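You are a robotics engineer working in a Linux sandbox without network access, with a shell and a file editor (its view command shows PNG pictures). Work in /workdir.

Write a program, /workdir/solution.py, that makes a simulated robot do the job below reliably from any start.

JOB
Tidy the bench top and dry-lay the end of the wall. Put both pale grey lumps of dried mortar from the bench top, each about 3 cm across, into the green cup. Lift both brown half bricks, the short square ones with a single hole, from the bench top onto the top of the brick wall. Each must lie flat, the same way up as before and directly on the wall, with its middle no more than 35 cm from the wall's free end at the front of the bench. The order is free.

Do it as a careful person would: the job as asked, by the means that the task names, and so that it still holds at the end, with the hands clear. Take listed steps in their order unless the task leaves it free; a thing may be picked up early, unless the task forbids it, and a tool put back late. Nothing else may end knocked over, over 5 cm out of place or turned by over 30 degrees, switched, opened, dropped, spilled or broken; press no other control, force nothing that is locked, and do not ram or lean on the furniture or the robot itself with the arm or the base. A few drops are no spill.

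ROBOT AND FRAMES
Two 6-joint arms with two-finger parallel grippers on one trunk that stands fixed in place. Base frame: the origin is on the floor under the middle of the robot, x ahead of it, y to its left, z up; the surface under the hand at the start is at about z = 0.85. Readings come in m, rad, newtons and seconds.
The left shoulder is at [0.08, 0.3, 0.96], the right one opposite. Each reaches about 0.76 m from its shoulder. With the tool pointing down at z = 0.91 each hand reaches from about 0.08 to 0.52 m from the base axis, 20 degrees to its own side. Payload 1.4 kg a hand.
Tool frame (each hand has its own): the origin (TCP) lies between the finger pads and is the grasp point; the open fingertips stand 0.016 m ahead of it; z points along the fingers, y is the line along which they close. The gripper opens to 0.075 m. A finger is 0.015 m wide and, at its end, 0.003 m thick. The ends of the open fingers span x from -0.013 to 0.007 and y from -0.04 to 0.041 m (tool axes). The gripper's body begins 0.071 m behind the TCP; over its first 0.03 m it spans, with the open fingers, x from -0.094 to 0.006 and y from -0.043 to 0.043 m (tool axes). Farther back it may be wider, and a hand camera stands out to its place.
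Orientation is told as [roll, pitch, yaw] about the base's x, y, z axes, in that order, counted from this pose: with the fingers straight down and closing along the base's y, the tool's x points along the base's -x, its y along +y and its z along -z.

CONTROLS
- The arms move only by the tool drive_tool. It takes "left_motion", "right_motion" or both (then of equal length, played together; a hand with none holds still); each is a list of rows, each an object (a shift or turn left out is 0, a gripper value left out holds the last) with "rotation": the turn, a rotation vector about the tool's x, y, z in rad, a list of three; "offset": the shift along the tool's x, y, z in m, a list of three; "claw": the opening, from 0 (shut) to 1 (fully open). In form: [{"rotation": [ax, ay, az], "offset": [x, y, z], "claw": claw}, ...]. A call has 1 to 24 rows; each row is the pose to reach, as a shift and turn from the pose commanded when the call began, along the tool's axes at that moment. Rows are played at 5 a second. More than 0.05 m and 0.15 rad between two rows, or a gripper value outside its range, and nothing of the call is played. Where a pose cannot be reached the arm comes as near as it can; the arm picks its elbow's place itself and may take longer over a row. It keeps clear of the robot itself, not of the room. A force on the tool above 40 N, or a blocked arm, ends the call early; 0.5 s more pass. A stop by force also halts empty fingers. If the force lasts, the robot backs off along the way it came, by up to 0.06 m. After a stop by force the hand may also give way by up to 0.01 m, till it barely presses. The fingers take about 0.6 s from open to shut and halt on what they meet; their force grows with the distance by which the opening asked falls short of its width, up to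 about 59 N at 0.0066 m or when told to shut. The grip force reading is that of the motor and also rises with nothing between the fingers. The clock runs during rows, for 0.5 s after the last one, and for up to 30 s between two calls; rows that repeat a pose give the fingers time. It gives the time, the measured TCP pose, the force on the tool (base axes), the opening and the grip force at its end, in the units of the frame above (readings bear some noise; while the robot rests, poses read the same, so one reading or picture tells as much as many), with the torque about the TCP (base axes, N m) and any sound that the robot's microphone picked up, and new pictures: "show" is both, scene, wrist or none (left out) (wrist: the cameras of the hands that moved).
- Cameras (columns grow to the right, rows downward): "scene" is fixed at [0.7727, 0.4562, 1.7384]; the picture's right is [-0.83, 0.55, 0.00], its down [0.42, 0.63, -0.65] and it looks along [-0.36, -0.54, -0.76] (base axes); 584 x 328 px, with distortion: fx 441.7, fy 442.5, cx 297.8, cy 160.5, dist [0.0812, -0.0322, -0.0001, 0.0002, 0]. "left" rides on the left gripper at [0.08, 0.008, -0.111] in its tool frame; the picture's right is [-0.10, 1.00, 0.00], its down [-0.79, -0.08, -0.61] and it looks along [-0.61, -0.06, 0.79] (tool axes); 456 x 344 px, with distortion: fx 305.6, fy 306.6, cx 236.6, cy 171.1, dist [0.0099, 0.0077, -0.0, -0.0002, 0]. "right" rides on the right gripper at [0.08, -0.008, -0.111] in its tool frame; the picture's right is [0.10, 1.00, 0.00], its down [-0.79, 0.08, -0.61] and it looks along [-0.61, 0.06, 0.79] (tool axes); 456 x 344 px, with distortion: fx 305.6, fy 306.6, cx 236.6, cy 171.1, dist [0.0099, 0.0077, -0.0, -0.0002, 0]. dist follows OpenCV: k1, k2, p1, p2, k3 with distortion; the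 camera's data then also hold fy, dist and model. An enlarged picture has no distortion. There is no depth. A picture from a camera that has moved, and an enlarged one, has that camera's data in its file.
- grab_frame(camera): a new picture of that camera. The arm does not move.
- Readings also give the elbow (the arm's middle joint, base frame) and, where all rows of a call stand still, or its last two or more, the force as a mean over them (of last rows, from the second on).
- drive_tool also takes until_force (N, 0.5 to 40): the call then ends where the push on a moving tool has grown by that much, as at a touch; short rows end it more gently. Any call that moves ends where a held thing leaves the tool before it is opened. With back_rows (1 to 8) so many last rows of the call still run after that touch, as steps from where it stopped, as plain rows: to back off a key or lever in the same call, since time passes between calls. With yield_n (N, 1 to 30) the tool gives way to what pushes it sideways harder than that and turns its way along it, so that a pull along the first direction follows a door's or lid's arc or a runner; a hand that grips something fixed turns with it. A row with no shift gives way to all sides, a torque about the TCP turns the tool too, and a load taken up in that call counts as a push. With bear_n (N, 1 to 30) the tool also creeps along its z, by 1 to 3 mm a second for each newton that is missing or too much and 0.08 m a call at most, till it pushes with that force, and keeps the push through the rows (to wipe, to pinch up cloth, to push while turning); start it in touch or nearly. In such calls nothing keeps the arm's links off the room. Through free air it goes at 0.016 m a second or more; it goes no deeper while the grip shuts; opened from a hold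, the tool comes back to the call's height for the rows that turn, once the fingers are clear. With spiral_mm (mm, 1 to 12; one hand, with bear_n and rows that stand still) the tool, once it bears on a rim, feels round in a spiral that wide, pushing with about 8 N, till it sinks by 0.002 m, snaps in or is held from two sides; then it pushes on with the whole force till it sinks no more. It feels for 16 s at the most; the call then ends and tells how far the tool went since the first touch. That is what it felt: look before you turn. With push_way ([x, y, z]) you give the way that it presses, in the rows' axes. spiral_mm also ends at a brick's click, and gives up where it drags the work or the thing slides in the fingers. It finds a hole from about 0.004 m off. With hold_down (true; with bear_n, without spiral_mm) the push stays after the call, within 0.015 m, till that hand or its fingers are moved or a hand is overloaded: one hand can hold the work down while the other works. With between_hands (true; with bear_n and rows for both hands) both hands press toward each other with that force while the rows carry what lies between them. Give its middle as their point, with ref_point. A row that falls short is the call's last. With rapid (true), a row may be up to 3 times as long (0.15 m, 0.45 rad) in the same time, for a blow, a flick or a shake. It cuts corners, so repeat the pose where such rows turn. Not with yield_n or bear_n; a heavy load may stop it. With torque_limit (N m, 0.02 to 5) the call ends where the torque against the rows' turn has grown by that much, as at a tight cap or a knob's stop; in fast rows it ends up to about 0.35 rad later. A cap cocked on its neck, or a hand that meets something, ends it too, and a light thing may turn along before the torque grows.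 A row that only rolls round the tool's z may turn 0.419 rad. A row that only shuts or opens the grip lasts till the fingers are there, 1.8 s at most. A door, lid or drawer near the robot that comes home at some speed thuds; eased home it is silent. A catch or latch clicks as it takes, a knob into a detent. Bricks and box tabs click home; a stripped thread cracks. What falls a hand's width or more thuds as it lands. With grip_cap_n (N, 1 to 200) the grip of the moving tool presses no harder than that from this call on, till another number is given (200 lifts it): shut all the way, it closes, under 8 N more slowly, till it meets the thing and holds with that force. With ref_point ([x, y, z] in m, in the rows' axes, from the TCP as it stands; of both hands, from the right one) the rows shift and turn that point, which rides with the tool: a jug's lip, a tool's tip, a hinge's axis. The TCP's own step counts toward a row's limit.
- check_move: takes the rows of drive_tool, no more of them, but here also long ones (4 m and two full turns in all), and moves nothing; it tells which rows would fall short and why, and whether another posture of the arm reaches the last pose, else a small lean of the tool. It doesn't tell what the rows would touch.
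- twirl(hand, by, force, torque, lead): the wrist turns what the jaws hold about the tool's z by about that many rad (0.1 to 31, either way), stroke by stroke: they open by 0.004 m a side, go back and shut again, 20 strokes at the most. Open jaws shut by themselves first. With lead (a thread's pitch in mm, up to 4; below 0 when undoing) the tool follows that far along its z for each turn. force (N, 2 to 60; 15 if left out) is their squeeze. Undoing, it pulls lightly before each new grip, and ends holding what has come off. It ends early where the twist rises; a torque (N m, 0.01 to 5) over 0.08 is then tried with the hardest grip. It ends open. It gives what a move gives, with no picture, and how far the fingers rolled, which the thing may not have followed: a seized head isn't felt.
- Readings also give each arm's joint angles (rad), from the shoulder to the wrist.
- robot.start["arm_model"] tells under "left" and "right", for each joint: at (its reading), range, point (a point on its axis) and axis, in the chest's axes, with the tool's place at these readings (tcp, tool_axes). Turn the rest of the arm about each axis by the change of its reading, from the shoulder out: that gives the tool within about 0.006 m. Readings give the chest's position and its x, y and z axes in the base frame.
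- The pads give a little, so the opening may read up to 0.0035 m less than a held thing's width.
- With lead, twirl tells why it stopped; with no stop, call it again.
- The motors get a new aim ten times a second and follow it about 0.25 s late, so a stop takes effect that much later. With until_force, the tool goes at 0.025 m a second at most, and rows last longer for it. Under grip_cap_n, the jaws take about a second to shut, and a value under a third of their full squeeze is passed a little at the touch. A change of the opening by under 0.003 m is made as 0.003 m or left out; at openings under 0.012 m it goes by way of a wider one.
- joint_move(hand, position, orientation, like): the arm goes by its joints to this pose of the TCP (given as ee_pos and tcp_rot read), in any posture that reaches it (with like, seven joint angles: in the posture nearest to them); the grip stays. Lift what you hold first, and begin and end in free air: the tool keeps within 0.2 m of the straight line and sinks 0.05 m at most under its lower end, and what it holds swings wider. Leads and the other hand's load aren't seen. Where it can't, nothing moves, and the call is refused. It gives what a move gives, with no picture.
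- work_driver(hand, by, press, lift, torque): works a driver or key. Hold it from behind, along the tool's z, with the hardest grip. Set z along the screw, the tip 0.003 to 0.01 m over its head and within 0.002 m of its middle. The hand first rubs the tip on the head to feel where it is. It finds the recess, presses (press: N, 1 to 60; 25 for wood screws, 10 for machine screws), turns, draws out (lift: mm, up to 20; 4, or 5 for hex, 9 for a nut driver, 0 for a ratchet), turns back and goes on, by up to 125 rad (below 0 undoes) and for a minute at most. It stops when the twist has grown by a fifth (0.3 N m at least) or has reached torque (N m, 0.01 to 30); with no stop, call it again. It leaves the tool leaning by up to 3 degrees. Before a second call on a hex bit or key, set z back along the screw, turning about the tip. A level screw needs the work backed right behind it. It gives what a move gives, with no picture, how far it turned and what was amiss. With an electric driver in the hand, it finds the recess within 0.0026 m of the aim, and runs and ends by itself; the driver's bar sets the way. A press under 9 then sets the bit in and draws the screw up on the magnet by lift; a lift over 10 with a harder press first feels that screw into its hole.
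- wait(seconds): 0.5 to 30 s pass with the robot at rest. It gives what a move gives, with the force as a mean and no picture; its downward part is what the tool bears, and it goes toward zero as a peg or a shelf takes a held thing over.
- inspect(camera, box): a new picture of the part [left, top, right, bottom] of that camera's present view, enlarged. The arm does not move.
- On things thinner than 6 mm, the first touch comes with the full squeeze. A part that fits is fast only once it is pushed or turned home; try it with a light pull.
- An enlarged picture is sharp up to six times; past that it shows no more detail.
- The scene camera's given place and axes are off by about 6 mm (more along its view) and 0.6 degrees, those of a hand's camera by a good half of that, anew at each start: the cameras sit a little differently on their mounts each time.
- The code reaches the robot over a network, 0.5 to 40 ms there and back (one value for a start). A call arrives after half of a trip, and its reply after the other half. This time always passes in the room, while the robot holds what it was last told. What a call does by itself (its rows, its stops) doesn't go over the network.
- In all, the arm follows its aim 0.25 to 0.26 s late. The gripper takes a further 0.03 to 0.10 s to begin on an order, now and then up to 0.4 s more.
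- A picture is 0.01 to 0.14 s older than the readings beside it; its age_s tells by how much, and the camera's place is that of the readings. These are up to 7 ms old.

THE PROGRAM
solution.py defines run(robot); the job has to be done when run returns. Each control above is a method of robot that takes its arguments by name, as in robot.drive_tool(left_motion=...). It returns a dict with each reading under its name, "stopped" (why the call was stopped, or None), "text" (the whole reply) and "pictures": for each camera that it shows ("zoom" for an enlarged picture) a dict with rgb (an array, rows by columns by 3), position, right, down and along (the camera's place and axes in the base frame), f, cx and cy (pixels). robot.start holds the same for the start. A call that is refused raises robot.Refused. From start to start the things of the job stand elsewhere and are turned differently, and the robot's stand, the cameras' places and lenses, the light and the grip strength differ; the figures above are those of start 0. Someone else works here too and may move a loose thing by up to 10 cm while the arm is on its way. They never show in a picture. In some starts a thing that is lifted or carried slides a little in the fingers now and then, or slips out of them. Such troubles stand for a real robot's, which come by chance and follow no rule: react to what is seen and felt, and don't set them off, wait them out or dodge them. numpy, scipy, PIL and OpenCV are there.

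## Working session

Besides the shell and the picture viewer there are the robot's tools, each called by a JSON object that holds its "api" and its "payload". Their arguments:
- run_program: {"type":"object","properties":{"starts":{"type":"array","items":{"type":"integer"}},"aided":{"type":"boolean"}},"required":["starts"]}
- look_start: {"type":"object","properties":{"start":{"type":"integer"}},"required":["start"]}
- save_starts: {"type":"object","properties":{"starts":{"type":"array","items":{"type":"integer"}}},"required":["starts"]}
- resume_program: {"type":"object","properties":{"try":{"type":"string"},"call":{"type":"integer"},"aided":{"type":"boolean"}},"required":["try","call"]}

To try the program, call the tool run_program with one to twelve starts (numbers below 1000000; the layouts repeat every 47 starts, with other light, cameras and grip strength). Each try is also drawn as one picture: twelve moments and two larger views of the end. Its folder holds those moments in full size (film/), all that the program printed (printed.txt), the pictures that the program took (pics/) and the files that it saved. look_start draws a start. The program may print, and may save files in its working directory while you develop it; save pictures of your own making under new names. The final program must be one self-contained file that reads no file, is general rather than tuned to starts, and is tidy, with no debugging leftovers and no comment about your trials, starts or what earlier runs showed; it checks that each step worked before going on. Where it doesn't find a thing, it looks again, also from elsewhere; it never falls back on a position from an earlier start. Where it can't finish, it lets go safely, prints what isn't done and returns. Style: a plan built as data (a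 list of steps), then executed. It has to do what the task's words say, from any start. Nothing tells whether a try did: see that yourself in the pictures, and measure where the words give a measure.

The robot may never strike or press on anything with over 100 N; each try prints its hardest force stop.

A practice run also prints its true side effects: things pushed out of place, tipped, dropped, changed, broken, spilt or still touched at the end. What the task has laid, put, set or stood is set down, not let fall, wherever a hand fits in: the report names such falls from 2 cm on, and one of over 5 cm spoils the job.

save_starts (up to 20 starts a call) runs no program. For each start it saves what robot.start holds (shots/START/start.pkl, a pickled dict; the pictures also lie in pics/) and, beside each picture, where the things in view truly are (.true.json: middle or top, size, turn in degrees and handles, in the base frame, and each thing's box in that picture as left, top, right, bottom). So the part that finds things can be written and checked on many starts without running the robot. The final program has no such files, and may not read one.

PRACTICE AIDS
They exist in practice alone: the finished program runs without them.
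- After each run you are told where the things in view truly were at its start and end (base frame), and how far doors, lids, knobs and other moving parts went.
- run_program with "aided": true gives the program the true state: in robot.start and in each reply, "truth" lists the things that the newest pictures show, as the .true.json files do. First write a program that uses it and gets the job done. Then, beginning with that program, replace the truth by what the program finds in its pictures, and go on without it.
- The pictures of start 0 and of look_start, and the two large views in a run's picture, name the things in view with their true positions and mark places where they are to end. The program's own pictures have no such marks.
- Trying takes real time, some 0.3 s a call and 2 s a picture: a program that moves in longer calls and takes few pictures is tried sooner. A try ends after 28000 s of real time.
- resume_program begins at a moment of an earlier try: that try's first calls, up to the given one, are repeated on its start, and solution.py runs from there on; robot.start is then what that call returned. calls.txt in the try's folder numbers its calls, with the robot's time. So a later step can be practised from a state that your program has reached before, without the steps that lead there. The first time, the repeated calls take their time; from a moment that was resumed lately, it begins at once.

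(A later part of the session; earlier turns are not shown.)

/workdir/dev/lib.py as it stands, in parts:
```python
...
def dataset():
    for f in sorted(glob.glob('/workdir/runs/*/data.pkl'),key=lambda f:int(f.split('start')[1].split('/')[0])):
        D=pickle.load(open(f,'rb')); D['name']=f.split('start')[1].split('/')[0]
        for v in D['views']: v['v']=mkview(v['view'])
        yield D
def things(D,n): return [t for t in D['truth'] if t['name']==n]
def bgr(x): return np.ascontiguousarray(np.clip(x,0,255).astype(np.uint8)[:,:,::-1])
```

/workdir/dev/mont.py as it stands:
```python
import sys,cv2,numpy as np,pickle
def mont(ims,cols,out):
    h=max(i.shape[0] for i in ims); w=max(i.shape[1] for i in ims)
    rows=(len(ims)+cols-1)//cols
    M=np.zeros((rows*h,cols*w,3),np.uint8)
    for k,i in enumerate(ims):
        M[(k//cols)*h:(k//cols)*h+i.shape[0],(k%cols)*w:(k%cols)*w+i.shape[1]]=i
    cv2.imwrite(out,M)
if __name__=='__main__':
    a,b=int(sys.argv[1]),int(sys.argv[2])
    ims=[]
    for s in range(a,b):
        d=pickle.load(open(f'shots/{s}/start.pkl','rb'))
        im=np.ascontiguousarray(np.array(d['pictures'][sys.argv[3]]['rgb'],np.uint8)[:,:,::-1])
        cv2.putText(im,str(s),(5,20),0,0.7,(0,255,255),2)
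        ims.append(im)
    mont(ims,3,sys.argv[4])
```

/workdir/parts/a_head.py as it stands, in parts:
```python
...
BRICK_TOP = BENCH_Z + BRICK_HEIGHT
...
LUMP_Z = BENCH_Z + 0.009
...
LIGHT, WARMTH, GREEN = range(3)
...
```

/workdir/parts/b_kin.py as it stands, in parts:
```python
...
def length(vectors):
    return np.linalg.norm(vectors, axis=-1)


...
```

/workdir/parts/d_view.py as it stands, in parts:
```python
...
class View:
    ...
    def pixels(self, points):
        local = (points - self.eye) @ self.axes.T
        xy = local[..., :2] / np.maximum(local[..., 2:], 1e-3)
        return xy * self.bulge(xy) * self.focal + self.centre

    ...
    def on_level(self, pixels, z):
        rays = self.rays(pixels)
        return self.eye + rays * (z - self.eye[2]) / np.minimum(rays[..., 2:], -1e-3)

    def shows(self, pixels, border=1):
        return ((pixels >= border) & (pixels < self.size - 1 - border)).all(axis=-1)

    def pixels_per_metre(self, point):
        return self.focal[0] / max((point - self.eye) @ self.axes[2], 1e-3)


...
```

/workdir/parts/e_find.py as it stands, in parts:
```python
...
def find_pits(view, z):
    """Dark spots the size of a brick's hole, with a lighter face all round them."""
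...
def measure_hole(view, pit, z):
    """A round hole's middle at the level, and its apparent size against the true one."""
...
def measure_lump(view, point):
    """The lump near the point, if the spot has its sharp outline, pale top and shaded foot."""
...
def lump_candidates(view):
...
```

```bash
cd /workdir && cat parts/d_view.py parts/e_find.py dev/lib.py dev/t1.py
```

```text
# ---------------------------------------------------------------- cameras

class View:
    """A picture together with the geometry of the camera that took it."""

    def __init__(self, picture):
        self.rgb = np.asarray(picture["rgb"], np.float32)
        self.size = np.array(self.rgb.shape[1::-1])
        self.eye = np.array(picture["position"])
        self.axes = np.array([picture["right"], picture["down"], picture["along"]])
        self.focal = np.array([picture["f"], picture.get("fy", picture["f"])])
        self.centre = np.array([picture["cx"], picture["cy"]])
        self.k1, self.k2 = picture.get("dist", (0.0, 0.0))[:2]

    @cached_property
    def tones(self):
        """Logarithms of brightness, of red against blue (warmth) and of green against both."""
        red, green, blue = cv2.split(np.log(cv2.GaussianBlur(self.rgb, (0, 0), 0.8) + 6))
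        return np.dstack([(red + green + blue) / 3, red - blue, green - (red + blue) / 2])

    @cached_property
    def bench_tone(self):
        """The tones of the bench top and the bricks: the warmer part of what is in view."""
        _, tones, seen = self.from_above(BENCH_Z, cell=0.006)
        tones = tones[seen & (tones[..., LIGHT] > np.median(self.tones[..., LIGHT]) - 0.2)]
        if len(tones) < 10:
            tones = self.tones.reshape(-1, 3)
        return np.median(tones[tones[:, WARMTH] >= np.percentile(tones[:, WARMTH], 85) - 0.15], 0)

    def tones_at(self, points):
        return sample(self.tones, self.pixels(points))

    def from_above(self, z, cell=CELL):
        """The work area at one level: the cells' places, their tones and which are in view."""
        grid = np.stack(np.meshgrid(*(np.arange(*span, cell) for span in WORK_AREA.T)), axis=-1)
        pixels = self.pixels(at_level(grid, z))
        return grid, sample(self.tones, pixels), self.shows(pixels)

    def bulge(self, xy):
        r2 = np.minimum((xy**2).sum(axis=-1, keepdims=True), 1.5)
        return 1 + self.k1 * r2 + self.k2 * r2**2

    def pixels(self, points):
        local = (points - self.eye) @ self.axes.T
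        xy = local[..., :2] / np.maximum(local[..., 2:], 1e-3)
        return xy * self.bulge(xy) * self.focal + self.centre

    def rays(self, pixels):
        xy = seen = (np.asarray(pixels, float) - self.centre) / self.focal
        for _ in range(4):
            xy = seen / self.bulge(xy)
        return xy @ self.axes[:2] + self.axes[2]

    def on_level(self, pixels, z):
        rays = self.rays(pixels)
        return self.eye + rays * (z - self.eye[2]) / np.minimum(rays[..., 2:], -1e-3)

    def shows(self, pixels, border=1):
        return ((pixels >= border) & (pixels < self.size - 1 - border)).all(axis=-1)

    def pixels_per_metre(self, point):
        return self.focal[0] / max((point - self.eye) @ self.axes[2], 1e-3)


def sample(image, pixels):
    if image.ndim == 3:
        return np.stack([sample(image[..., c], pixels) for c in range(image.shape[2])], axis=-1)
    return map_coordinates(image, [pixels[..., 1], pixels[..., 0]], order=1, mode="nearest")


def at_level(xy, z):
    return np.concatenate([xy, np.full_like(xy[..., :1], z)], axis=-1)


def scene_mosaic(robot):
    """The scene camera's view of the work area, put together from enlarged pictures."""
    scene = View(robot.start["pictures"]["scene"])
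    grid = np.stack(np.meshgrid(*np.linspace(*WORK_AREA, 25).T), axis=-1).reshape(-1, 2)
    needed = scene.pixels(at_level(grid, BENCH_Z + 0.04))
    needed = needed[scene.shows(needed)]
    middle = np.r_[WORK_AREA.mean(axis=0), BENCH_Z]
    zoom = np.clip(720 / scene.pixels_per_metre(middle), 1.9, 4)
    tile = scene.size / zoom
    low = np.clip(needed.min(axis=0) - 8, 0, scene.size - tile)
    high = np.clip(needed.max(axis=0) + 8, low + tile, scene.size)
    counts = np.ceil((high - low - tile) / (tile - 4) - 1e-6).astype(int) + 1
    canvas = np.zeros((*np.ceil((high - low) * zoom).astype(int)[::-1], 3), np.float32)
    focal, centre = scene.focal[0] * zoom, (scene.centre - low) * zoom
    for corner in product(*(np.linspace(*span) for span in zip(low, high - tile, counts))):
        if ((needed >= corner) & (needed <= corner + tile)).all(axis=1).any():
            box = np.r_[corner, corner + tile].round().astype(int).tolist()
            part = View(robot.inspect(camera="scene", box=box)["pictures"]["zoom"])
            plain = scene.rgb[box[1]:box[3], box[0]:box[2]]
            shrunk = cv2.resize(part.rgb, plain.shape[1::-1], interpolation=cv2.INTER_AREA)
            exposure = np.median((plain + 1) / (shrunk + 1), axis=(0, 1))
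            scale = focal / part.focal
            warp = np.c_[np.diag(scale), centre - scale * part.centre]
            cv2.warpAffine(part.rgb * exposure, warp, canvas.shape[1::-1], canvas,
                           borderMode=cv2.BORDER_TRANSPARENT)
    right, down, along = scene.axes
    return View({"rgb": canvas, "position": scene.eye, "right": right, "down": down,
                 "along": along, "f": focal, "cx": centre[0], "cy": centre[1]})


# ---------------------------------------------------------------- finding things

Brick = namedtuple("Brick", "hole yaw")
Lump = namedtuple("Lump", "middle width")
Wall = namedtuple("Wall", "end heading")
AROUND = unit(np.linspace(0, 2 * np.pi, 48, endpoint=False))


def peaks(grid, response, floor, apart, most=40):
    """The places of a map's local maxima, the strongest first."""
    found = (response > floor) & (response == maximum_filter(response, int(apart / CELL)))
    return grid[found][np.argsort(-response[found])][:most]


def shifted(image, offset):
    """The map's values at that offset (m) from each cell."""
    warp = np.c_[np.eye(2), -np.asarray(offset) / CELL]
    return cv2.warpAffine(image, warp, image.shape[::-1], borderMode=cv2.BORDER_REPLICATE)


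def find_pits(view, z):
    """Dark spots the size of a brick's hole, with a lighter face all round them."""
    grid, tones, seen = view.from_above(z)
    light = np.where(seen, tones[..., LIGHT], 0).astype(np.float32)
    face = cv2.GaussianBlur(light, (0, 0), 1.0)
    ring = np.sort([shifted(face, 0.027 * way) for way in AROUND[::3]], axis=0)
    depth = ring[2] - cv2.GaussianBlur(light, (0, 0), 0.007 / CELL)
    return peaks(grid, depth * seen, 0.3, 0.06)


def measure_hole(view, pit, z):
    """A round hole's middle at the level, and its apparent size against the true one."""
    middle, radii = pit, np.arange(0.008, 0.029, 0.0004)
    for _ in range(2):
        spokes = middle + AROUND[:, None] * radii[:, None]
        rise = np.gradient(np.exp(view.tones_at(at_level(spokes, z))[..., LIGHT]), axis=1)
        weight = np.clip(rise - 0.6 * rise.max(axis=1, keepdims=True), 1e-9, None)
        edge = middle + AROUND * (weight @ radii / weight.sum(axis=1))[:, None]
        keep = np.ones(len(edge), bool)
        for slack in (0.15, 0.1, 0.06):
            centre, sizes, angle = cv2.fitEllipse(np.float32(1000 * (edge[keep] - pit)))
            middle = pit + np.array(centre) / 1000
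            radius = unit(np.radians([angle, angle + 90])) * np.array(sizes)[:, None] / 2000
            if not np.isfinite(radius).all() or min(sizes) < 10:
                return None
            keep = abs(length((edge - middle) @ np.linalg.inv(radius)) - 1) < slack
            if keep.mean() < 0.75:
                return None
    sight = middle - view.eye[:2]
    across = unit(np.arctan2(sight[0], -sight[1]))
    scale = 2 * length(radius @ across) / HOLE_WIDTH
    return (np.r_[middle, z], scale) if 0.78 < scale < 1.25 and max(sizes) < 1.4 * min(sizes) else None


def brick_outline(view, hole):
    """The yaw at which a half brick's edges fit best round the hole, and how clear they are."""
    angles = np.radians(np.arange(360))
    out, along = at_level(unit(angles), 0), at_level(unit(angles + np.pi / 2), 0)
    edges = (hole + BRICK_HALF * out)[:, None] + along[:, None] * np.linspace(-0.04, 0.04, 24)[:, None]

    def contrast(points):
        step = view.tones_at(points - 0.002 * out[:, None]) - view.tones_at(points + 0.002 * out[:, None])
        step = np.clip(step, -0.3, 0.3) * view.shows(view.pixels(points), 4)[..., None]
        return length(step.mean(axis=1))

    facing = out @ (view.eye - hole) > BRICK_HALF
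    score = (contrast(edges) + 0.5 * facing * contrast(edges - [0, 0, BRICK_HEIGHT])).reshape(4, 90)
    score = sum(np.roll(score.sum(axis=0), turn) for turn in range(-2, 3)) / 5
    return angles[score.argmax()], score.max() - np.median(score)


def find_bricks(view, z=BRICK_TOP, by_size=False):
    """The half bricks whose tops are near the level, and the holes of all other masonry.

    With by_size, a hole's apparent size tells its distance, which suits a near camera.
    """
    pits, bricks, others = find_pits(view, z), [], []
    for pit in pits:
        face = np.median(view.tones_at(at_level(pit + 0.032 * AROUND, z)), axis=0)
        single = (length(pits - pit) < 0.072).sum() == 1
        found = single and face[WARMTH] > view.bench_tone[WARMTH] - 0.1 and measure_hole(view, pit, z)
        if found:
            hole = view.eye + (found[0] - view.eye) / (found[1] if by_size else 1)
            yaw, clarity = brick_outline(view, hole)
            DEBUG.append((hole, found[1], clarity, face - view.bench_tone))  # DEV
            if clarity > 0.06:
                bricks.append(Brick(hole, yaw))
                continue
        others.append(pit)
    return bricks, np.reshape(others, (-1, 2))


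def find_wall(view):
    """The middle of the wall top's free end: a lit, warm band, a brick wide, that stops short."""
    def lit_brick(tones):
        return tones[..., LIGHT] + 1.5 * np.minimum(tones[..., WARMTH], view.bench_tone[WARMTH])

    grid, tones, seen = view.from_above(WALL_TOP)
    image, borders = lit_brick(tones).astype(np.float32), []
    for inward, middle, cells in (((0, 1), (0.14, -BRICK_HALF), (140, 1)),
                                  ((0, -1), (0.14, BRICK_HALF), (140, 1)),
                                  ((0, 1), (0.025, -BRICK_HALF), (20, 1)),
                                  ((0, -1), (0.025, BRICK_HALF), (20, 1))):
        step = shifted(image, 0.007 * np.array(inward)) - shifted(image, -0.007 * np.array(inward))
        borders.append(shifted(cv2.blur(np.clip(step, -0.3, 0.3) * seen, cells), middle))
    across = cv2.blur(image, (1, 36))
    beyond = np.max([shifted(across, (-gap, 0)) for gap in (0.005, 0.015, 0.025, 0.035)], axis=0)
    borders.append(np.minimum(shifted(across, (0.005, 0)) - beyond, 0.3) * seen)
    warm = cv2.blur(tones[..., WARMTH], (140, 36)) > view.bench_tone[WARMTH] - 0.15
    score = (np.min(borders, axis=0) + 0.1 * np.mean(borders, axis=0)) * shifted(np.float32(warm), (0.14, 0))
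    DEBUG.append(np.sort(score[score == maximum_filter(score, 15)])[::-1][:2])  # DEV
    ends = peaks(grid, score, 0.15, 0.03, most=1)
    if not len(ends):
        return None
    along, over = np.linspace(0.005, 0.33, 60), np.linspace(-0.04, 0.04, 30)
    outline = np.array([(x, side * BRICK_HALF) for side in (-1, 1) for x in along] + [(0, y) for y in over])
    inward = np.array([(0, -side) for side in (-1, 1) for _ in along] + [(1, 0) for _ in over])

    def misfit(guess):
        frame = unit(guess[2] + np.array([0, np.pi / 2]))
        inner, outer = (at_level(guess[:2] + (outline + sign * np.array([0.001, 0.003, 0.006])[:, None, None] * inward) @ frame, WALL_TOP)
                        for sign in (1, -1))
        return -np.tanh(2 * (lit_brick(view.tones_at(inner)) - lit_brick(view.tones_at(outer)))).mean()

    first = np.r_[ends[0], 0]
    fit = minimize(misfit, first, method="Nelder-Mead",
                   options={"initial_simplex": first + np.vstack([np.zeros(3), np.diag([0.003, 0.003, 0.02])])}).x
    return Wall(np.r_[fit[:2], WALL_TOP], fit[2])


def find_cup(view, by_size=False):
    """The middle of the green cup's foot, from a cone fitted to its outline."""
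    green = (view.tones[..., GREEN] > view.bench_tone[GREEN] + 0.17).astype(np.uint8)
    green = cv2.morphologyEx(green, cv2.MORPH_OPEN, np.ones((5, 5), np.uint8))
    blobs, _ = cv2.findContours(green, cv2.RETR_EXTERNAL, cv2.CHAIN_APPROX_NONE)
    levels = np.linspace(0, CUP_HEIGHT, 30)
    radii = np.linspace(CUP_FOOT_RADIUS, CUP_RIM_RADIUS, 30)
    for blob in sorted(blobs, key=cv2.contourArea, reverse=True)[:3]:
        first = view.on_level(blob[:, 0].mean(axis=0), BENCH_Z + CUP_HEIGHT / 2)
        area = cv2.contourArea(blob) / view.pixels_per_metre(first)**2
        hull = cv2.convexHull(blob)
        edge = np.array([p for p in blob[::2, 0].astype(float)
                         if cv2.pointPolygonTest(hull, p, True) < 2 and view.shows(p, 3)])
        if not (0.003 < area < 0.03 and in_work_area(first) and len(edge) > 20):
            continue
        rays = view.rays(edge)

        def gaps(guess):
            tilt = Rotation.from_rotvec([*guess[3:], 0]).as_matrix()
            rim = guess[:3] + [0, 0, CUP_HEIGHT]
            eye, ways = (view.eye - rim) @ tilt + [0, 0, CUP_HEIGHT], rays @ tilt
            hits = eye[:2] + (ways[:, :2] / ways[:, 2:])[:, None] * (levels - eye[2])[:, None]
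            return (length(hits) - radii).min(axis=1)

        trust = np.array([0.4, 0.04, 0.04]) * (1 if by_size else 100)
        fit = least_squares(lambda g: np.r_[gaps(g), trust * (g[2:] - [BENCH_Z, 0, 0])],
                            np.r_[first[:2], BENCH_Z, 0, 0], loss="soft_l1", f_scale=0.001,
                            x_scale=[1, 1, 1, 10, 10]).x
        DEBUG.append((fit, np.median(abs(gaps(fit))), np.median(gaps(fit)), area))  # DEV
        if np.median(abs(gaps(fit))) < 0.004:
            return fit[:3]
    return None


def in_work_area(point):
    return bool(((WORK_AREA[0] < point[:2]) & (point[:2] < WORK_AREA[1])).all())


def best_loop(gain):
    """For each spoke the index of its radius on the closed, smooth loop with the most gain."""
    spokes, count = gain.shape
    jump = -0.004 * np.subtract.outer(np.arange(count), np.arange(count))**2
    total, came_from = np.zeros(count), []
    for row in np.tile(gain, (3, 1)):
        came_from.append((total + jump).argmax(axis=1))
        total = (total + jump).max(axis=1) + row
    path = [total.argmax()]
    for sources in came_from[:0:-1]:
        path.append(sources[path[-1]])
    return np.array(path[::-1][spokes:2 * spokes])


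def measure_lump(view, point):
    """The lump near the point, if the spot has its sharp outline, pale top and shaded foot."""
    sight = (point - view.eye) / length(point - view.eye)
    across = np.cross(sight, UP[:3]) / length(sight[:2])
    plane = np.array([across, np.cross(across, sight)])
    radii, shift, bench = np.arange(0, 0.032, 0.0007), np.zeros(2), view.bench_tone
    for _ in range(3):
        tones = view.tones_at(point + (shift + AROUND[:, None] * radii[:, None]) @ plane)
        step = np.roll(tones, -2, axis=1) - np.roll(tones, 2, axis=1)
        edge = np.minimum(abs(step[..., LIGHT]), 0.25) + 1.5 * np.clip(step[..., WARMTH], -0.05, 0.2)
        grey = np.clip(bench[WARMTH] - 0.2 - tones[..., WARMTH], -0.1, 0.02)
        gain = edge + 0.3 * np.cumsum(grey, axis=1) - 9 * ((radii < 0.005) | (radii > 0.024))
        loop = best_loop(gain)
        outline = shift + AROUND * radii[loop, None]
        moments = cv2.moments(np.float32(1000 * outline))
        shift = np.array([moments["m10"], moments["m01"]]) / moments["m00"] / 1000
    spokes, depth = np.arange(len(loop)), loop[:, None] - np.arange(len(radii))
    inside, ring = tones[(depth > 1) & (radii > 0.002)], tones[(depth < -5) & (depth > -12)]
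    top = np.percentile(inside[:, LIGHT], 90)
    foot = np.median(np.where(abs(depth - 1) <= 3, tones[..., LIGHT], 9).min(axis=1)[AROUND[:, 1] < -0.5])
    signs = {"size": 2 * np.sqrt(moments["m00"] / np.pi) / 1000,
             "grey": bench[WARMTH] - np.percentile(inside[:, WARMTH], 80),
             "green": np.median(inside[:, GREEN]) - bench[GREEN],
             "pale": top - np.percentile(ring[:, LIGHT], 75),
             "relief": top - foot,
             "shade": np.median(ring[:, LIGHT]) - foot,
             "spread": top - np.percentile(inside[:, LIGHT], 5),
             "outline": np.percentile(edge[spokes, loop], 25),
             "bench": np.mean(ring[:, WARMTH] > bench[WARMTH] - 0.2)}
    middle = point + shift @ plane
    return middle, np.ptp(outline[:, 0]), signs, point + outline @ plane


def lump_candidates(view):
    grid, tones, seen = view.from_above(LUMP_Z)
    warmth = tones[..., WARMTH] - view.bench_tone[WARMTH]
    pale = (tones[..., LIGHT] - np.clip(warmth, -0.3, 0)).astype(np.float32)
    soft = cv2.GaussianBlur(pale, (0, 0), 0.005 / CELL)
    ring = np.sort([shifted(soft, 0.03 * way) for way in AROUND[::4]], axis=0)
    grey = cv2.GaussianBlur(warmth, (0, 0), 0.003 / CELL) < -0.15
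    return peaks(grid, (soft - ring[8]) * seen * grey, 0.12, 0.04)


DEBUG = []  # DEV
import sys,pickle,glob,os; sys.path.insert(0,'/workdir/dev')
from mont import mont
exec(compile(''.join(open(f).read() for f in sorted(glob.glob('/workdir/parts/*.py'))),'sol','exec'))
np.set_printoptions(precision=3,suppress=True,linewidth=170)
def mkview(d):
    v=View.__new__(View); v.__dict__.update(d); v.rgb=v.rgb.astype(np.float32); return v
def dataset():
    for f in sorted(glob.glob('/workdir/runs/*/data.pkl'),key=lambda f:int(f.split('start')[1].split('/')[0])):
        D=pickle.load(open(f,'rb')); D['name']=f.split('start')[1].split('/')[0]
        for v in D['views']: v['v']=mkview(v['view'])
        yield D
def things(D,n): return [t for t in D['truth'] if t['name']==n]
def bgr(x): return np.ascontiguousarray(np.clip(x,0,255).astype(np.uint8)[:,:,::-1])
exec(open('/workdir/dev/lib.py').read())
import time
for D in dataset():
    v=D['views'][0]['v']; t0=time.time()
    w=things(D,'brick wall top'); c=np.array(w[0]['top'][:2]) if w else np.array([0.5,-0.391])
    DEBUG.clear(); W=find_wall(v); o=f"{D['name']:>3} wall {((W.end[:2]-c+[0.18,0])*1e3).round(0)} {np.degrees(W.heading):.1f} {DEBUG[0].round(2)}"
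    DEBUG.clear(); B,O=find_bricks(v)
    for h,sc,cl,face in DEBUG:
        t=min(things(D,'half brick'),key=lambda t:length(h[:2]-t['centre'][:2])); b=[b for b in B if (b.hole==h).all()]
        o+=f" | {((h[:2]-t['centre'][:2])*1e3).round(0)} {(np.degrees(b[0].yaw)-t['yaw']+45)%90-45 if b else 99:.0f} s{sc:.2f} c{cl:.2f} w{face[1]:.2f}"
    DEBUG.clear(); C=find_cup(v)
    o+=f" | n{len(O)} cup {((C[:2]-things(D,'mixing cup')[0]['centre'][:2])*1e3).round(0)} {DEBUG[-1][1]*1e3:.1f} {DEBUG[-1][2]*1e3:.1f} t{time.time()-t0:.1f}"
    print(o)
```

```bash
cd /workdir && cat dev/collect.py dev/mp.py dev/tab.py; ls runs shots; nproc
```

```text
import pickle, time
def run(robot):
    t0=time.time()
    T = robot.start['truth']; D={'truth':T,'views':[]}
    def keep(tag,v,arm=None,**kw):
        d=dict(v.__dict__); d['rgb']=np.clip(d['rgb'],0,255).astype(np.uint8)
        D['views'].append(dict(tag=tag,view=d,place=arm and arm.place,axes=arm and arm.axes,opening=arm and arm.opening,**kw))
    L,R=Arm(robot,'left'),Arm(robot,'right')
    try:
        L.park(); R.park()
        keep('scene',scene_mosaic(robot))
        def find(side,p,lo=0.25):
            az=np.arctan2(*(p[:2]-SHOULDER[side][:2])[::-1])
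            for lean in np.arange(lo,1.1,0.05):
                g=np.r_[p,az,lean]
                if reachable(side,g): return g
        for arm,g in ((R,[0.3,-0.36,1.1,-0.15,0.3]),(R,[0.3,-0.15,1.1,0.4,0.3]),(L,[0.3,0.15,1.1,-0.3,0.3])):
            arm.move(np.array(g)); keep('far',arm.look(),arm)
            if g[1]>-0.2: arm.park()
        for t in T:
            c=np.array(t.get('centre',[0,0,0]))
            if t['name']=='mortar dropping':
                g=find('left',np.r_[c[:2],0.965]); g[:2]-=0.045*unit(g[3])
                L.move(risen('left',L.goal),risen('left',g),g); L.settle(0.004); keep('lump',L.look(),L,target=c)
            if t['name']=='mixing cup':
                g=find('left',np.r_[c[:2],0.98]); g[:2]-=0.01*unit(g[3]); L.grip(0.025)
                L.move(risen('left',L.goal),risen('left',g),g); L.settle(0.004); keep('cup',L.look(),L,target=c); L.grip(0.075)
        L.park()
        for t in T:
            c=np.array(t.get('centre',[0,0,0]))
            if t['name']=='half brick':
                g=find('right',np.r_[c[:2],0.965],0.45); g[:2]+=0.03*unit(g[3]+np.pi/2)-0.01*unit(g[3])
                R.move(risen('right',R.goal),risen('right',g),g); R.settle(0.004); keep('brick',R.look(),R,target=c,yaw=t['yaw'])
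    finally:
        pickle.dump(D,open('data.pkl','wb')); print('real',round(time.time()-t0))
import sys,cv2,glob,os
sys.path.insert(0,'/workdir/dev')
from mont import mont
cols=int(sys.argv[1]); ims=[]
for f in sys.argv[2:]:
    im=cv2.imread(f); cv2.putText(im,os.path.basename(f)[:-4],(5,15),0,0.5,(0,255,255),1); ims.append(im)
mont(ims,cols,'/workdir/dev/m.png')
import json,pickle,sys,os,numpy as np
for s in sorted(int(x) for x in os.listdir('shots')):
    t=json.load(open(f'shots/{s}/pics/000_scene.true.json'))['things']
    d=pickle.load(open(f'shots/{s}/start.pkl','rb'))
    print('==',s,'L',d['left_ee_pos'],'R',d['right_ee_pos'],'cam',d['pictures']['scene']['position'],round(d['pictures']['scene']['f']),round(d['pictures']['right']['f']), d['chest position'])
    o=[]
    for n in ['brick wall top','half brick','mortar dropping','mixing cup','concrete block']:
        for x in t:
            if x['name']==n: o.append(f"{n[:6]} {x.get('centre',x.get('top'))} {x['yaw']:.0f}"+(f" {x['size']}" if n[:3] in('mor',) else ''))
    print('   ',' | '.join(o))
runs:
002_start1
004_start0
005_start7
006_start0
006_start1
006_start12
006_start3
007_start0
008_start0
008_start12
009_start1
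009_start3
010_start0
010_start10
010_start11
010_start12
010_start15
010_start16
010_start17
010_start2
010_start21
010_start27
010_start4
010_start8

shots:
0
1
10
11
12
13
14
15
16
17
18
19
2
20
21
22
23
24
25
26
27
28
29
3
4
47
48
49
5
50
51
52
53
54
55
56
6
7
8
9
2
```

```bash
cd /workdir && cat > dev/t2.py <<'EOF'
exec(open('/workdir/dev/lib.py').read())
ims=[]
for D in dataset():
    if D['name'] not in sys.argv[1:]: continue
    v=D['views'][0]['v']; im=bgr(v.rgb)
    pits=find_pits(v,BRICK_TOP)
    for i,p in enumerate(pits):
        q=v.pixels(np.r_[p,BRICK_TOP]).astype(int); m=measure_hole(v,p,BRICK_TOP)
        cv2.circle(im,tuple(q),4,(0,255,0) if m else (0,0,255),-1); cv2.putText(im,str(i),tuple(q+5),0,0.5,(0,255,255),1)
    cv2.putText(im,D['name'],(5,25),0,0.9,(0,255,255),2)
    ims.append(cv2.resize(im,(900,int(900*im.shape[0]/im.shape[1]))))
mont(ims,2,'/workdir/dev/m.png')
EOF
cat dev/mont.py; python3 dev/t2.py 3 4 8 11
```

```text
import sys,cv2,numpy as np,pickle
def mont(ims,cols,out):
    h=max(i.shape[0] for i in ims); w=max(i.shape[1] for i in ims)
    rows=(len(ims)+cols-1)//cols
    M=np.zeros((rows*h,cols*w,3),np.uint8)
    for k,i in enumerate(ims):
        M[(k//cols)*h:(k//cols)*h+i.shape[0],(k%cols)*w:(k%cols)*w+i.shape[1]]=i
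    cv2.imwrite(out,M)
if __name__=='__main__':
    a,b=int(sys.argv[1]),int(sys.argv[2])
    ims=[]
    for s in range(a,b):
        d=pickle.load(open(f'shots/{s}/start.pkl','rb'))
        im=np.ascontiguousarray(np.array(d['pictures'][sys.argv[3]]['rgb'],np.uint8)[:,:,::-1])
        cv2.putText(im,str(s),(5,20),0,0.7,(0,255,255),2)
        ims.append(im)
    mont(ims,3,sys.argv[4])
```

View /workdir/dev/m.png

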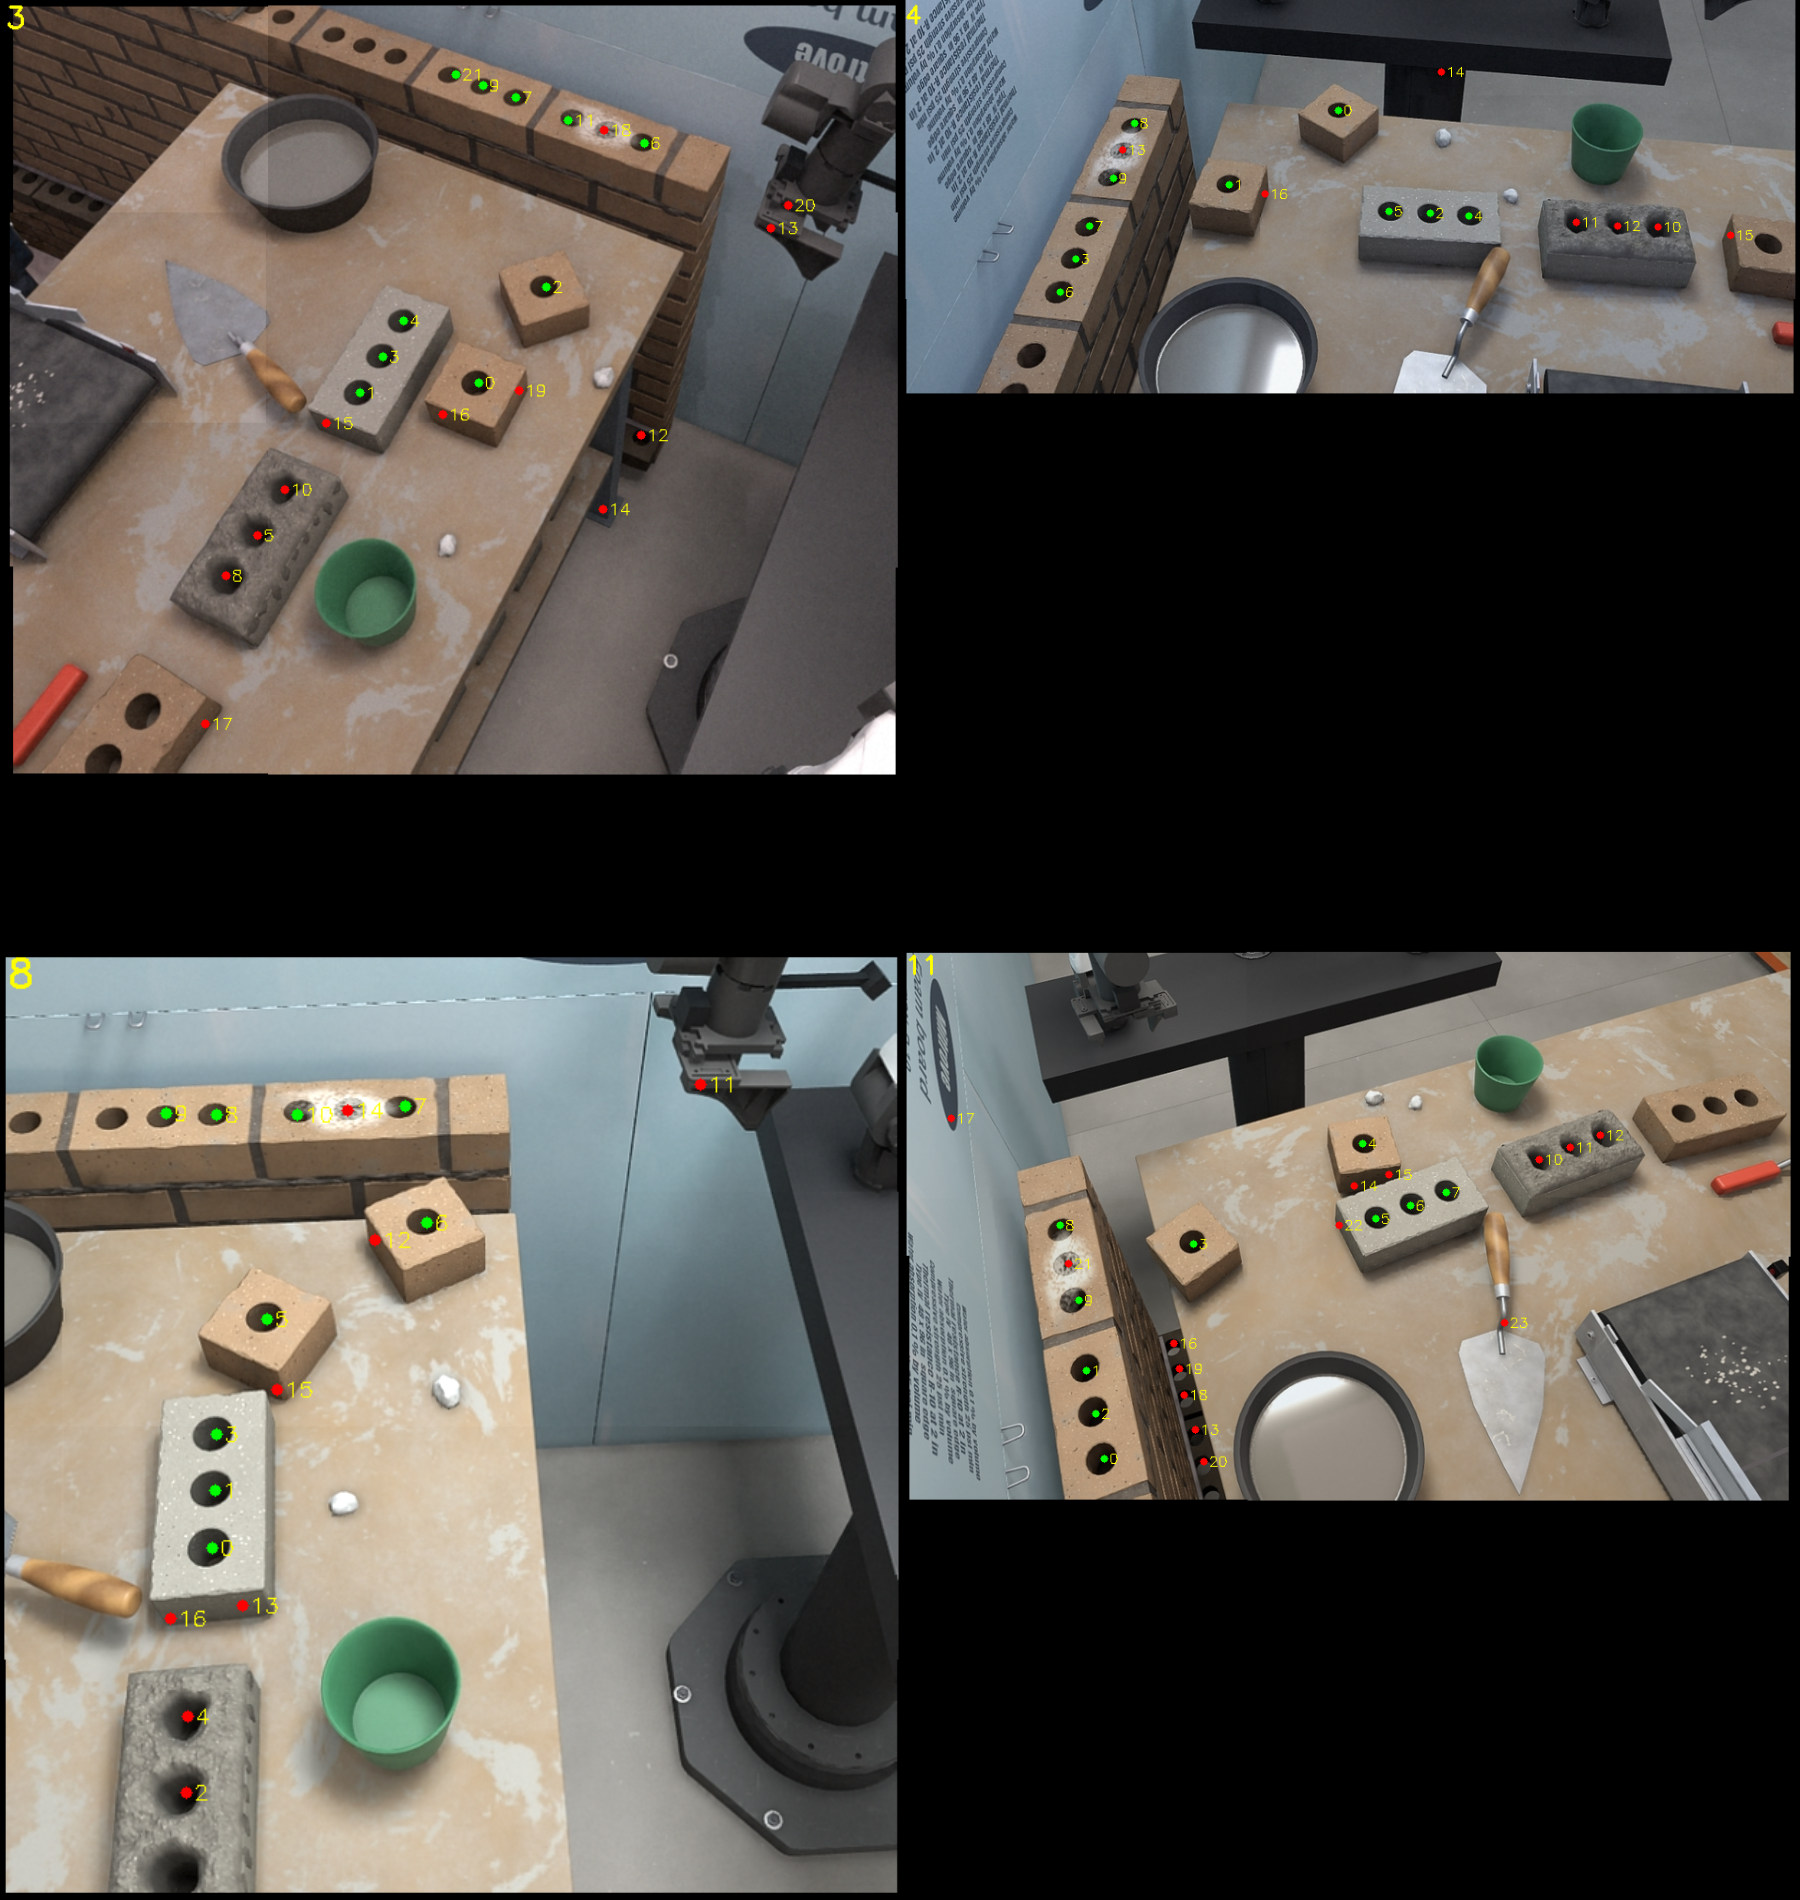

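```bash
cd /workdir && cat > dev/t3.py <<'EOF'
exec(open('/workdir/dev/lib.py').read())
rows=[];ims=[]
for D in dataset():
    L=np.array([t['centre'] for t in things(D,'mortar dropping')]).reshape(-1,3)
    for k,V in enumerate(D['views']):
        v=V['v']; hit=set()
        for c in lump_candidates(v):
            try: m,w,s,o=measure_lump(v,np.r_[c,LUMP_Z])
            except Exception as e: print('err',e); continue
            p=v.on_level(v.pixels(m),LUMP_Z)
            d=length(L[:,:2]-p[:2]) if len(L) else np.array([9])
            q=v.pixels(m); r=0.04*v.pixels_per_metre(m)
            M=np.array([[40/r,0,40-q[0]*40/r],[0,40/r,40-q[1]*40/r]]); im=cv2.warpAffine(bgr(v.rgb),M,(80,80))
            for a in (v.pixels(o)-q)*40/r+40: im[int(np.clip(a[1],0,79)),int(np.clip(a[0],0,79))]=(0,0,255)
            rows.append(dict(name=D['name'],tag=V['tag'],k=k,d=d.min(),p=p,w=w,im=im,ppm=v.pixels_per_metre(m),inview=v.shows(v.pixels(o)).all(),**s))
pickle.dump(rows,open('/workdir/dev/lumps.pkl','wb'))
print(len(rows))
EOF
python3 dev/t3.py; cat > dev/t4.py <<'EOF'
exec(open('/workdir/dev/lib.py').read())
rows=pickle.load(open('/workdir/dev/lumps.pkl','rb'))
sel=[r for r in rows if r['pale']>0.08 and r['relief']>0.3 and r['bench']>0.2 and r['inview']]
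sel.sort(key=lambda r:-r['pale'])
ims=[]
for i,r in enumerate(sel):
    im=np.vstack([r['im'],np.zeros((44,80,3),np.uint8)])
    cv2.putText(im,f"{r['name']}{r['tag'][0]}",(0,10),0,0.35,(0,255,0) if r['d']<0.035 else (0,0,255),1)
    for j,t in enumerate([f"p{r['pale']:.2f} r{r['relief']:.2f}",f"s{r['size']*1e3:.0f} g{r['grey']:.2f}",f"h{r['shade']:.2f} o{r['outline']:.2f}",f"b{r['bench']:.1f} G{r['green']:.2f}"]):
        cv2.putText(im,t.replace('0.','.'),(0,89+11*j),0,0.36,(255,255,255),1)
    ims.append(im)
print(len(sel)); mont(ims,20,'/workdir/dev/m.png')
EOF
python3 dev/t4.py
```

```text
2053
298
```

View /workdir/dev/m.png

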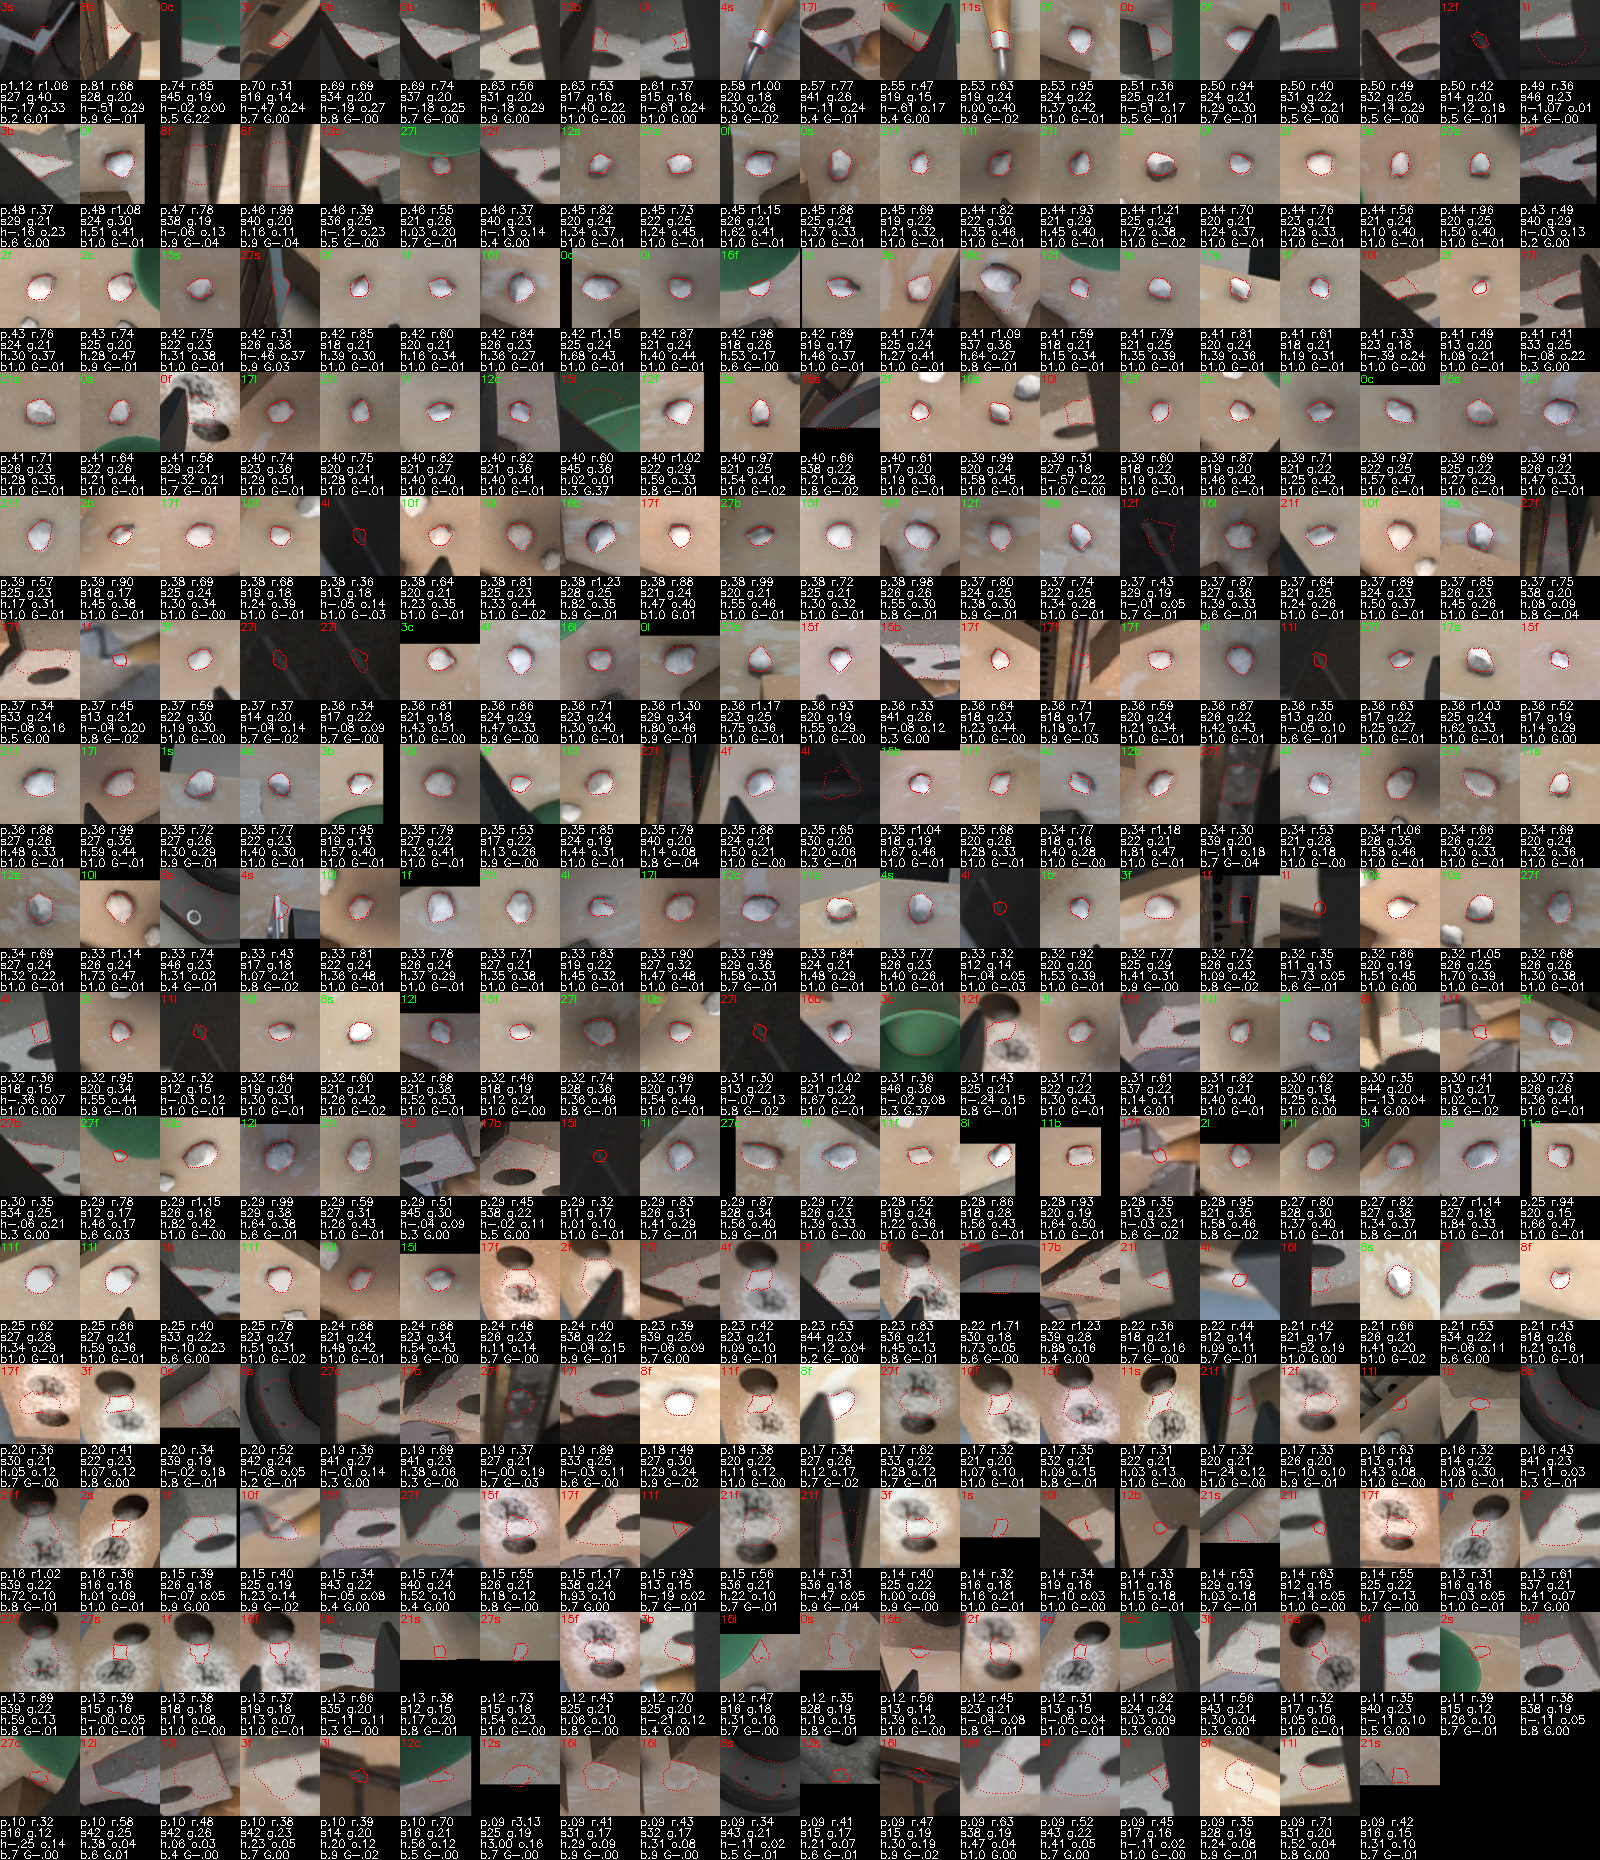

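```bash
cd /workdir && python3 - <<'EOF'
s=open('parts/e_find.py').read()
s=s.replace('''             "bench": np.mean(ring[:, WARMTH] > bench[WARMTH] - 0.2)}''','''             "top": top - bench[LIGHT],
             "wood": np.percentile(ring[:, WARMTH], 92) - bench[WARMTH],
             "around": np.median(ring[:, WARMTH]) - np.median(inside[:, WARMTH]),
             "bench": np.mean(ring[:, WARMTH] > bench[WARMTH] - 0.2)}''')
open('parts/e_find.py','w').write(s)
EOF
python3 dev/t3.py; cat > dev/t4.py <<'EOF'
exec(open('/workdir/dev/lib.py').read())
rows=pickle.load(open('/workdir/dev/lumps.pkl','rb'))
sel=[r for r in rows if r['pale']>0.1 and r['relief']>0.3 and r['inview'] and r['outline']>0.1 and r['top']>-0.35 and r['shade']>-0.2 and r['p'][1]>-0.36 and r['size']<0.04]
for r in sel: r['score']=min(r['pale']/0.25,r['relief']/0.6,r['outline']/0.3,(r['shade']+0.2)/0.35,r['around']/0.15,(r['top']+0.5)/0.6,(0.044-r['size'])/0.014,(r['size']-0.006)/0.011)
sel.sort(key=lambda r:r['score'])
ims=[]
for i,r in enumerate([r for r in sel if r['score']<0.95 or r['wood']>0.12]):
    im=np.vstack([cv2.resize(r['im'],(100,100)),np.zeros((66,100,3),np.uint8)])
    cv2.putText(im,f"{r['name']}{r['tag'][0]}",(0,10),0,0.35,(0,255,0) if r['d']<0.035 else (0,0,255),1)
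    for j,t in enumerate([f"p{r['pale']:.2f} r{r['relief']:.2f}",f"s{r['size']*1e3:.0f} t{r['top']:.2f}",f"h{r['shade']:.2f} o{r['outline']:.2f}",f"w{r['wood']:.2f} a{r['around']:.2f}",f"S {r['score']:.2f}"]):
        cv2.putText(im,t.replace('0.','.'),(0,111+13*j),0,0.42,(255,255,255),1)
    ims.append(im)
print(len(sel)); mont(ims,16,'/workdir/dev/m.png')
import collections
c=collections.Counter((r['name'],r['tag'],r['k']) for r in sel if r['d']<0.035 and r['score']>0.5 and r['tag'] in('scene','lump')); print(c)
EOF
python3 dev/t4.py
```

```text
2053
190
Counter({('8', 'scene', 0): 2, ('1', 'scene', 0): 2, ('12', 'scene', 0): 2, ('11', 'scene', 0): 2, ('11', 'lump', 4): 2, ('3', 'scene', 0): 2, ('4', 'scene', 0): 2, ('16', 'scene', 0): 2, ('10', 'lump', 4): 2, ('15', 'scene', 0): 2, ('4', 'lump', 4): 2, ('1', 'lump', 4): 2, ('21', 'lump', 4): 2, ('11', 'lump', 6): 2, ('10', 'lump', 6): 2, ('15', 'lump', 4): 2, ('0', 'scene', 0): 2, ('17', 'scene', 0): 2, ('2', 'lump', 4): 2, ('21', 'scene', 0): 2, ('21', 'lump', 6): 2, ('27', 'scene', 0): 2, ('17', 'lump', 6): 2, ('0', 'lump', 6): 2, ('10', 'scene', 0): 2, ('2', 'scene', 0): 2, ('27', 'lump', 6): 1, ('15', 'lump', 6): 1, ('4', 'lump', 6): 1, ('0', 'lump', 4): 1, ('27', 'lump', 4): 1, ('3', 'lump', 4): 1, ('2', 'lump', 6): 1, ('12', 'lump', 4): 1, ('16', 'lump', 4): 1, ('3', 'lump', 6): 1, ('8', 'lump', 4): 1, ('1', 'lump', 6): 1, ('16', 'lump', 6): 1, ('17', 'lump', 4): 1, ('12', 'lump', 6): 1})
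```

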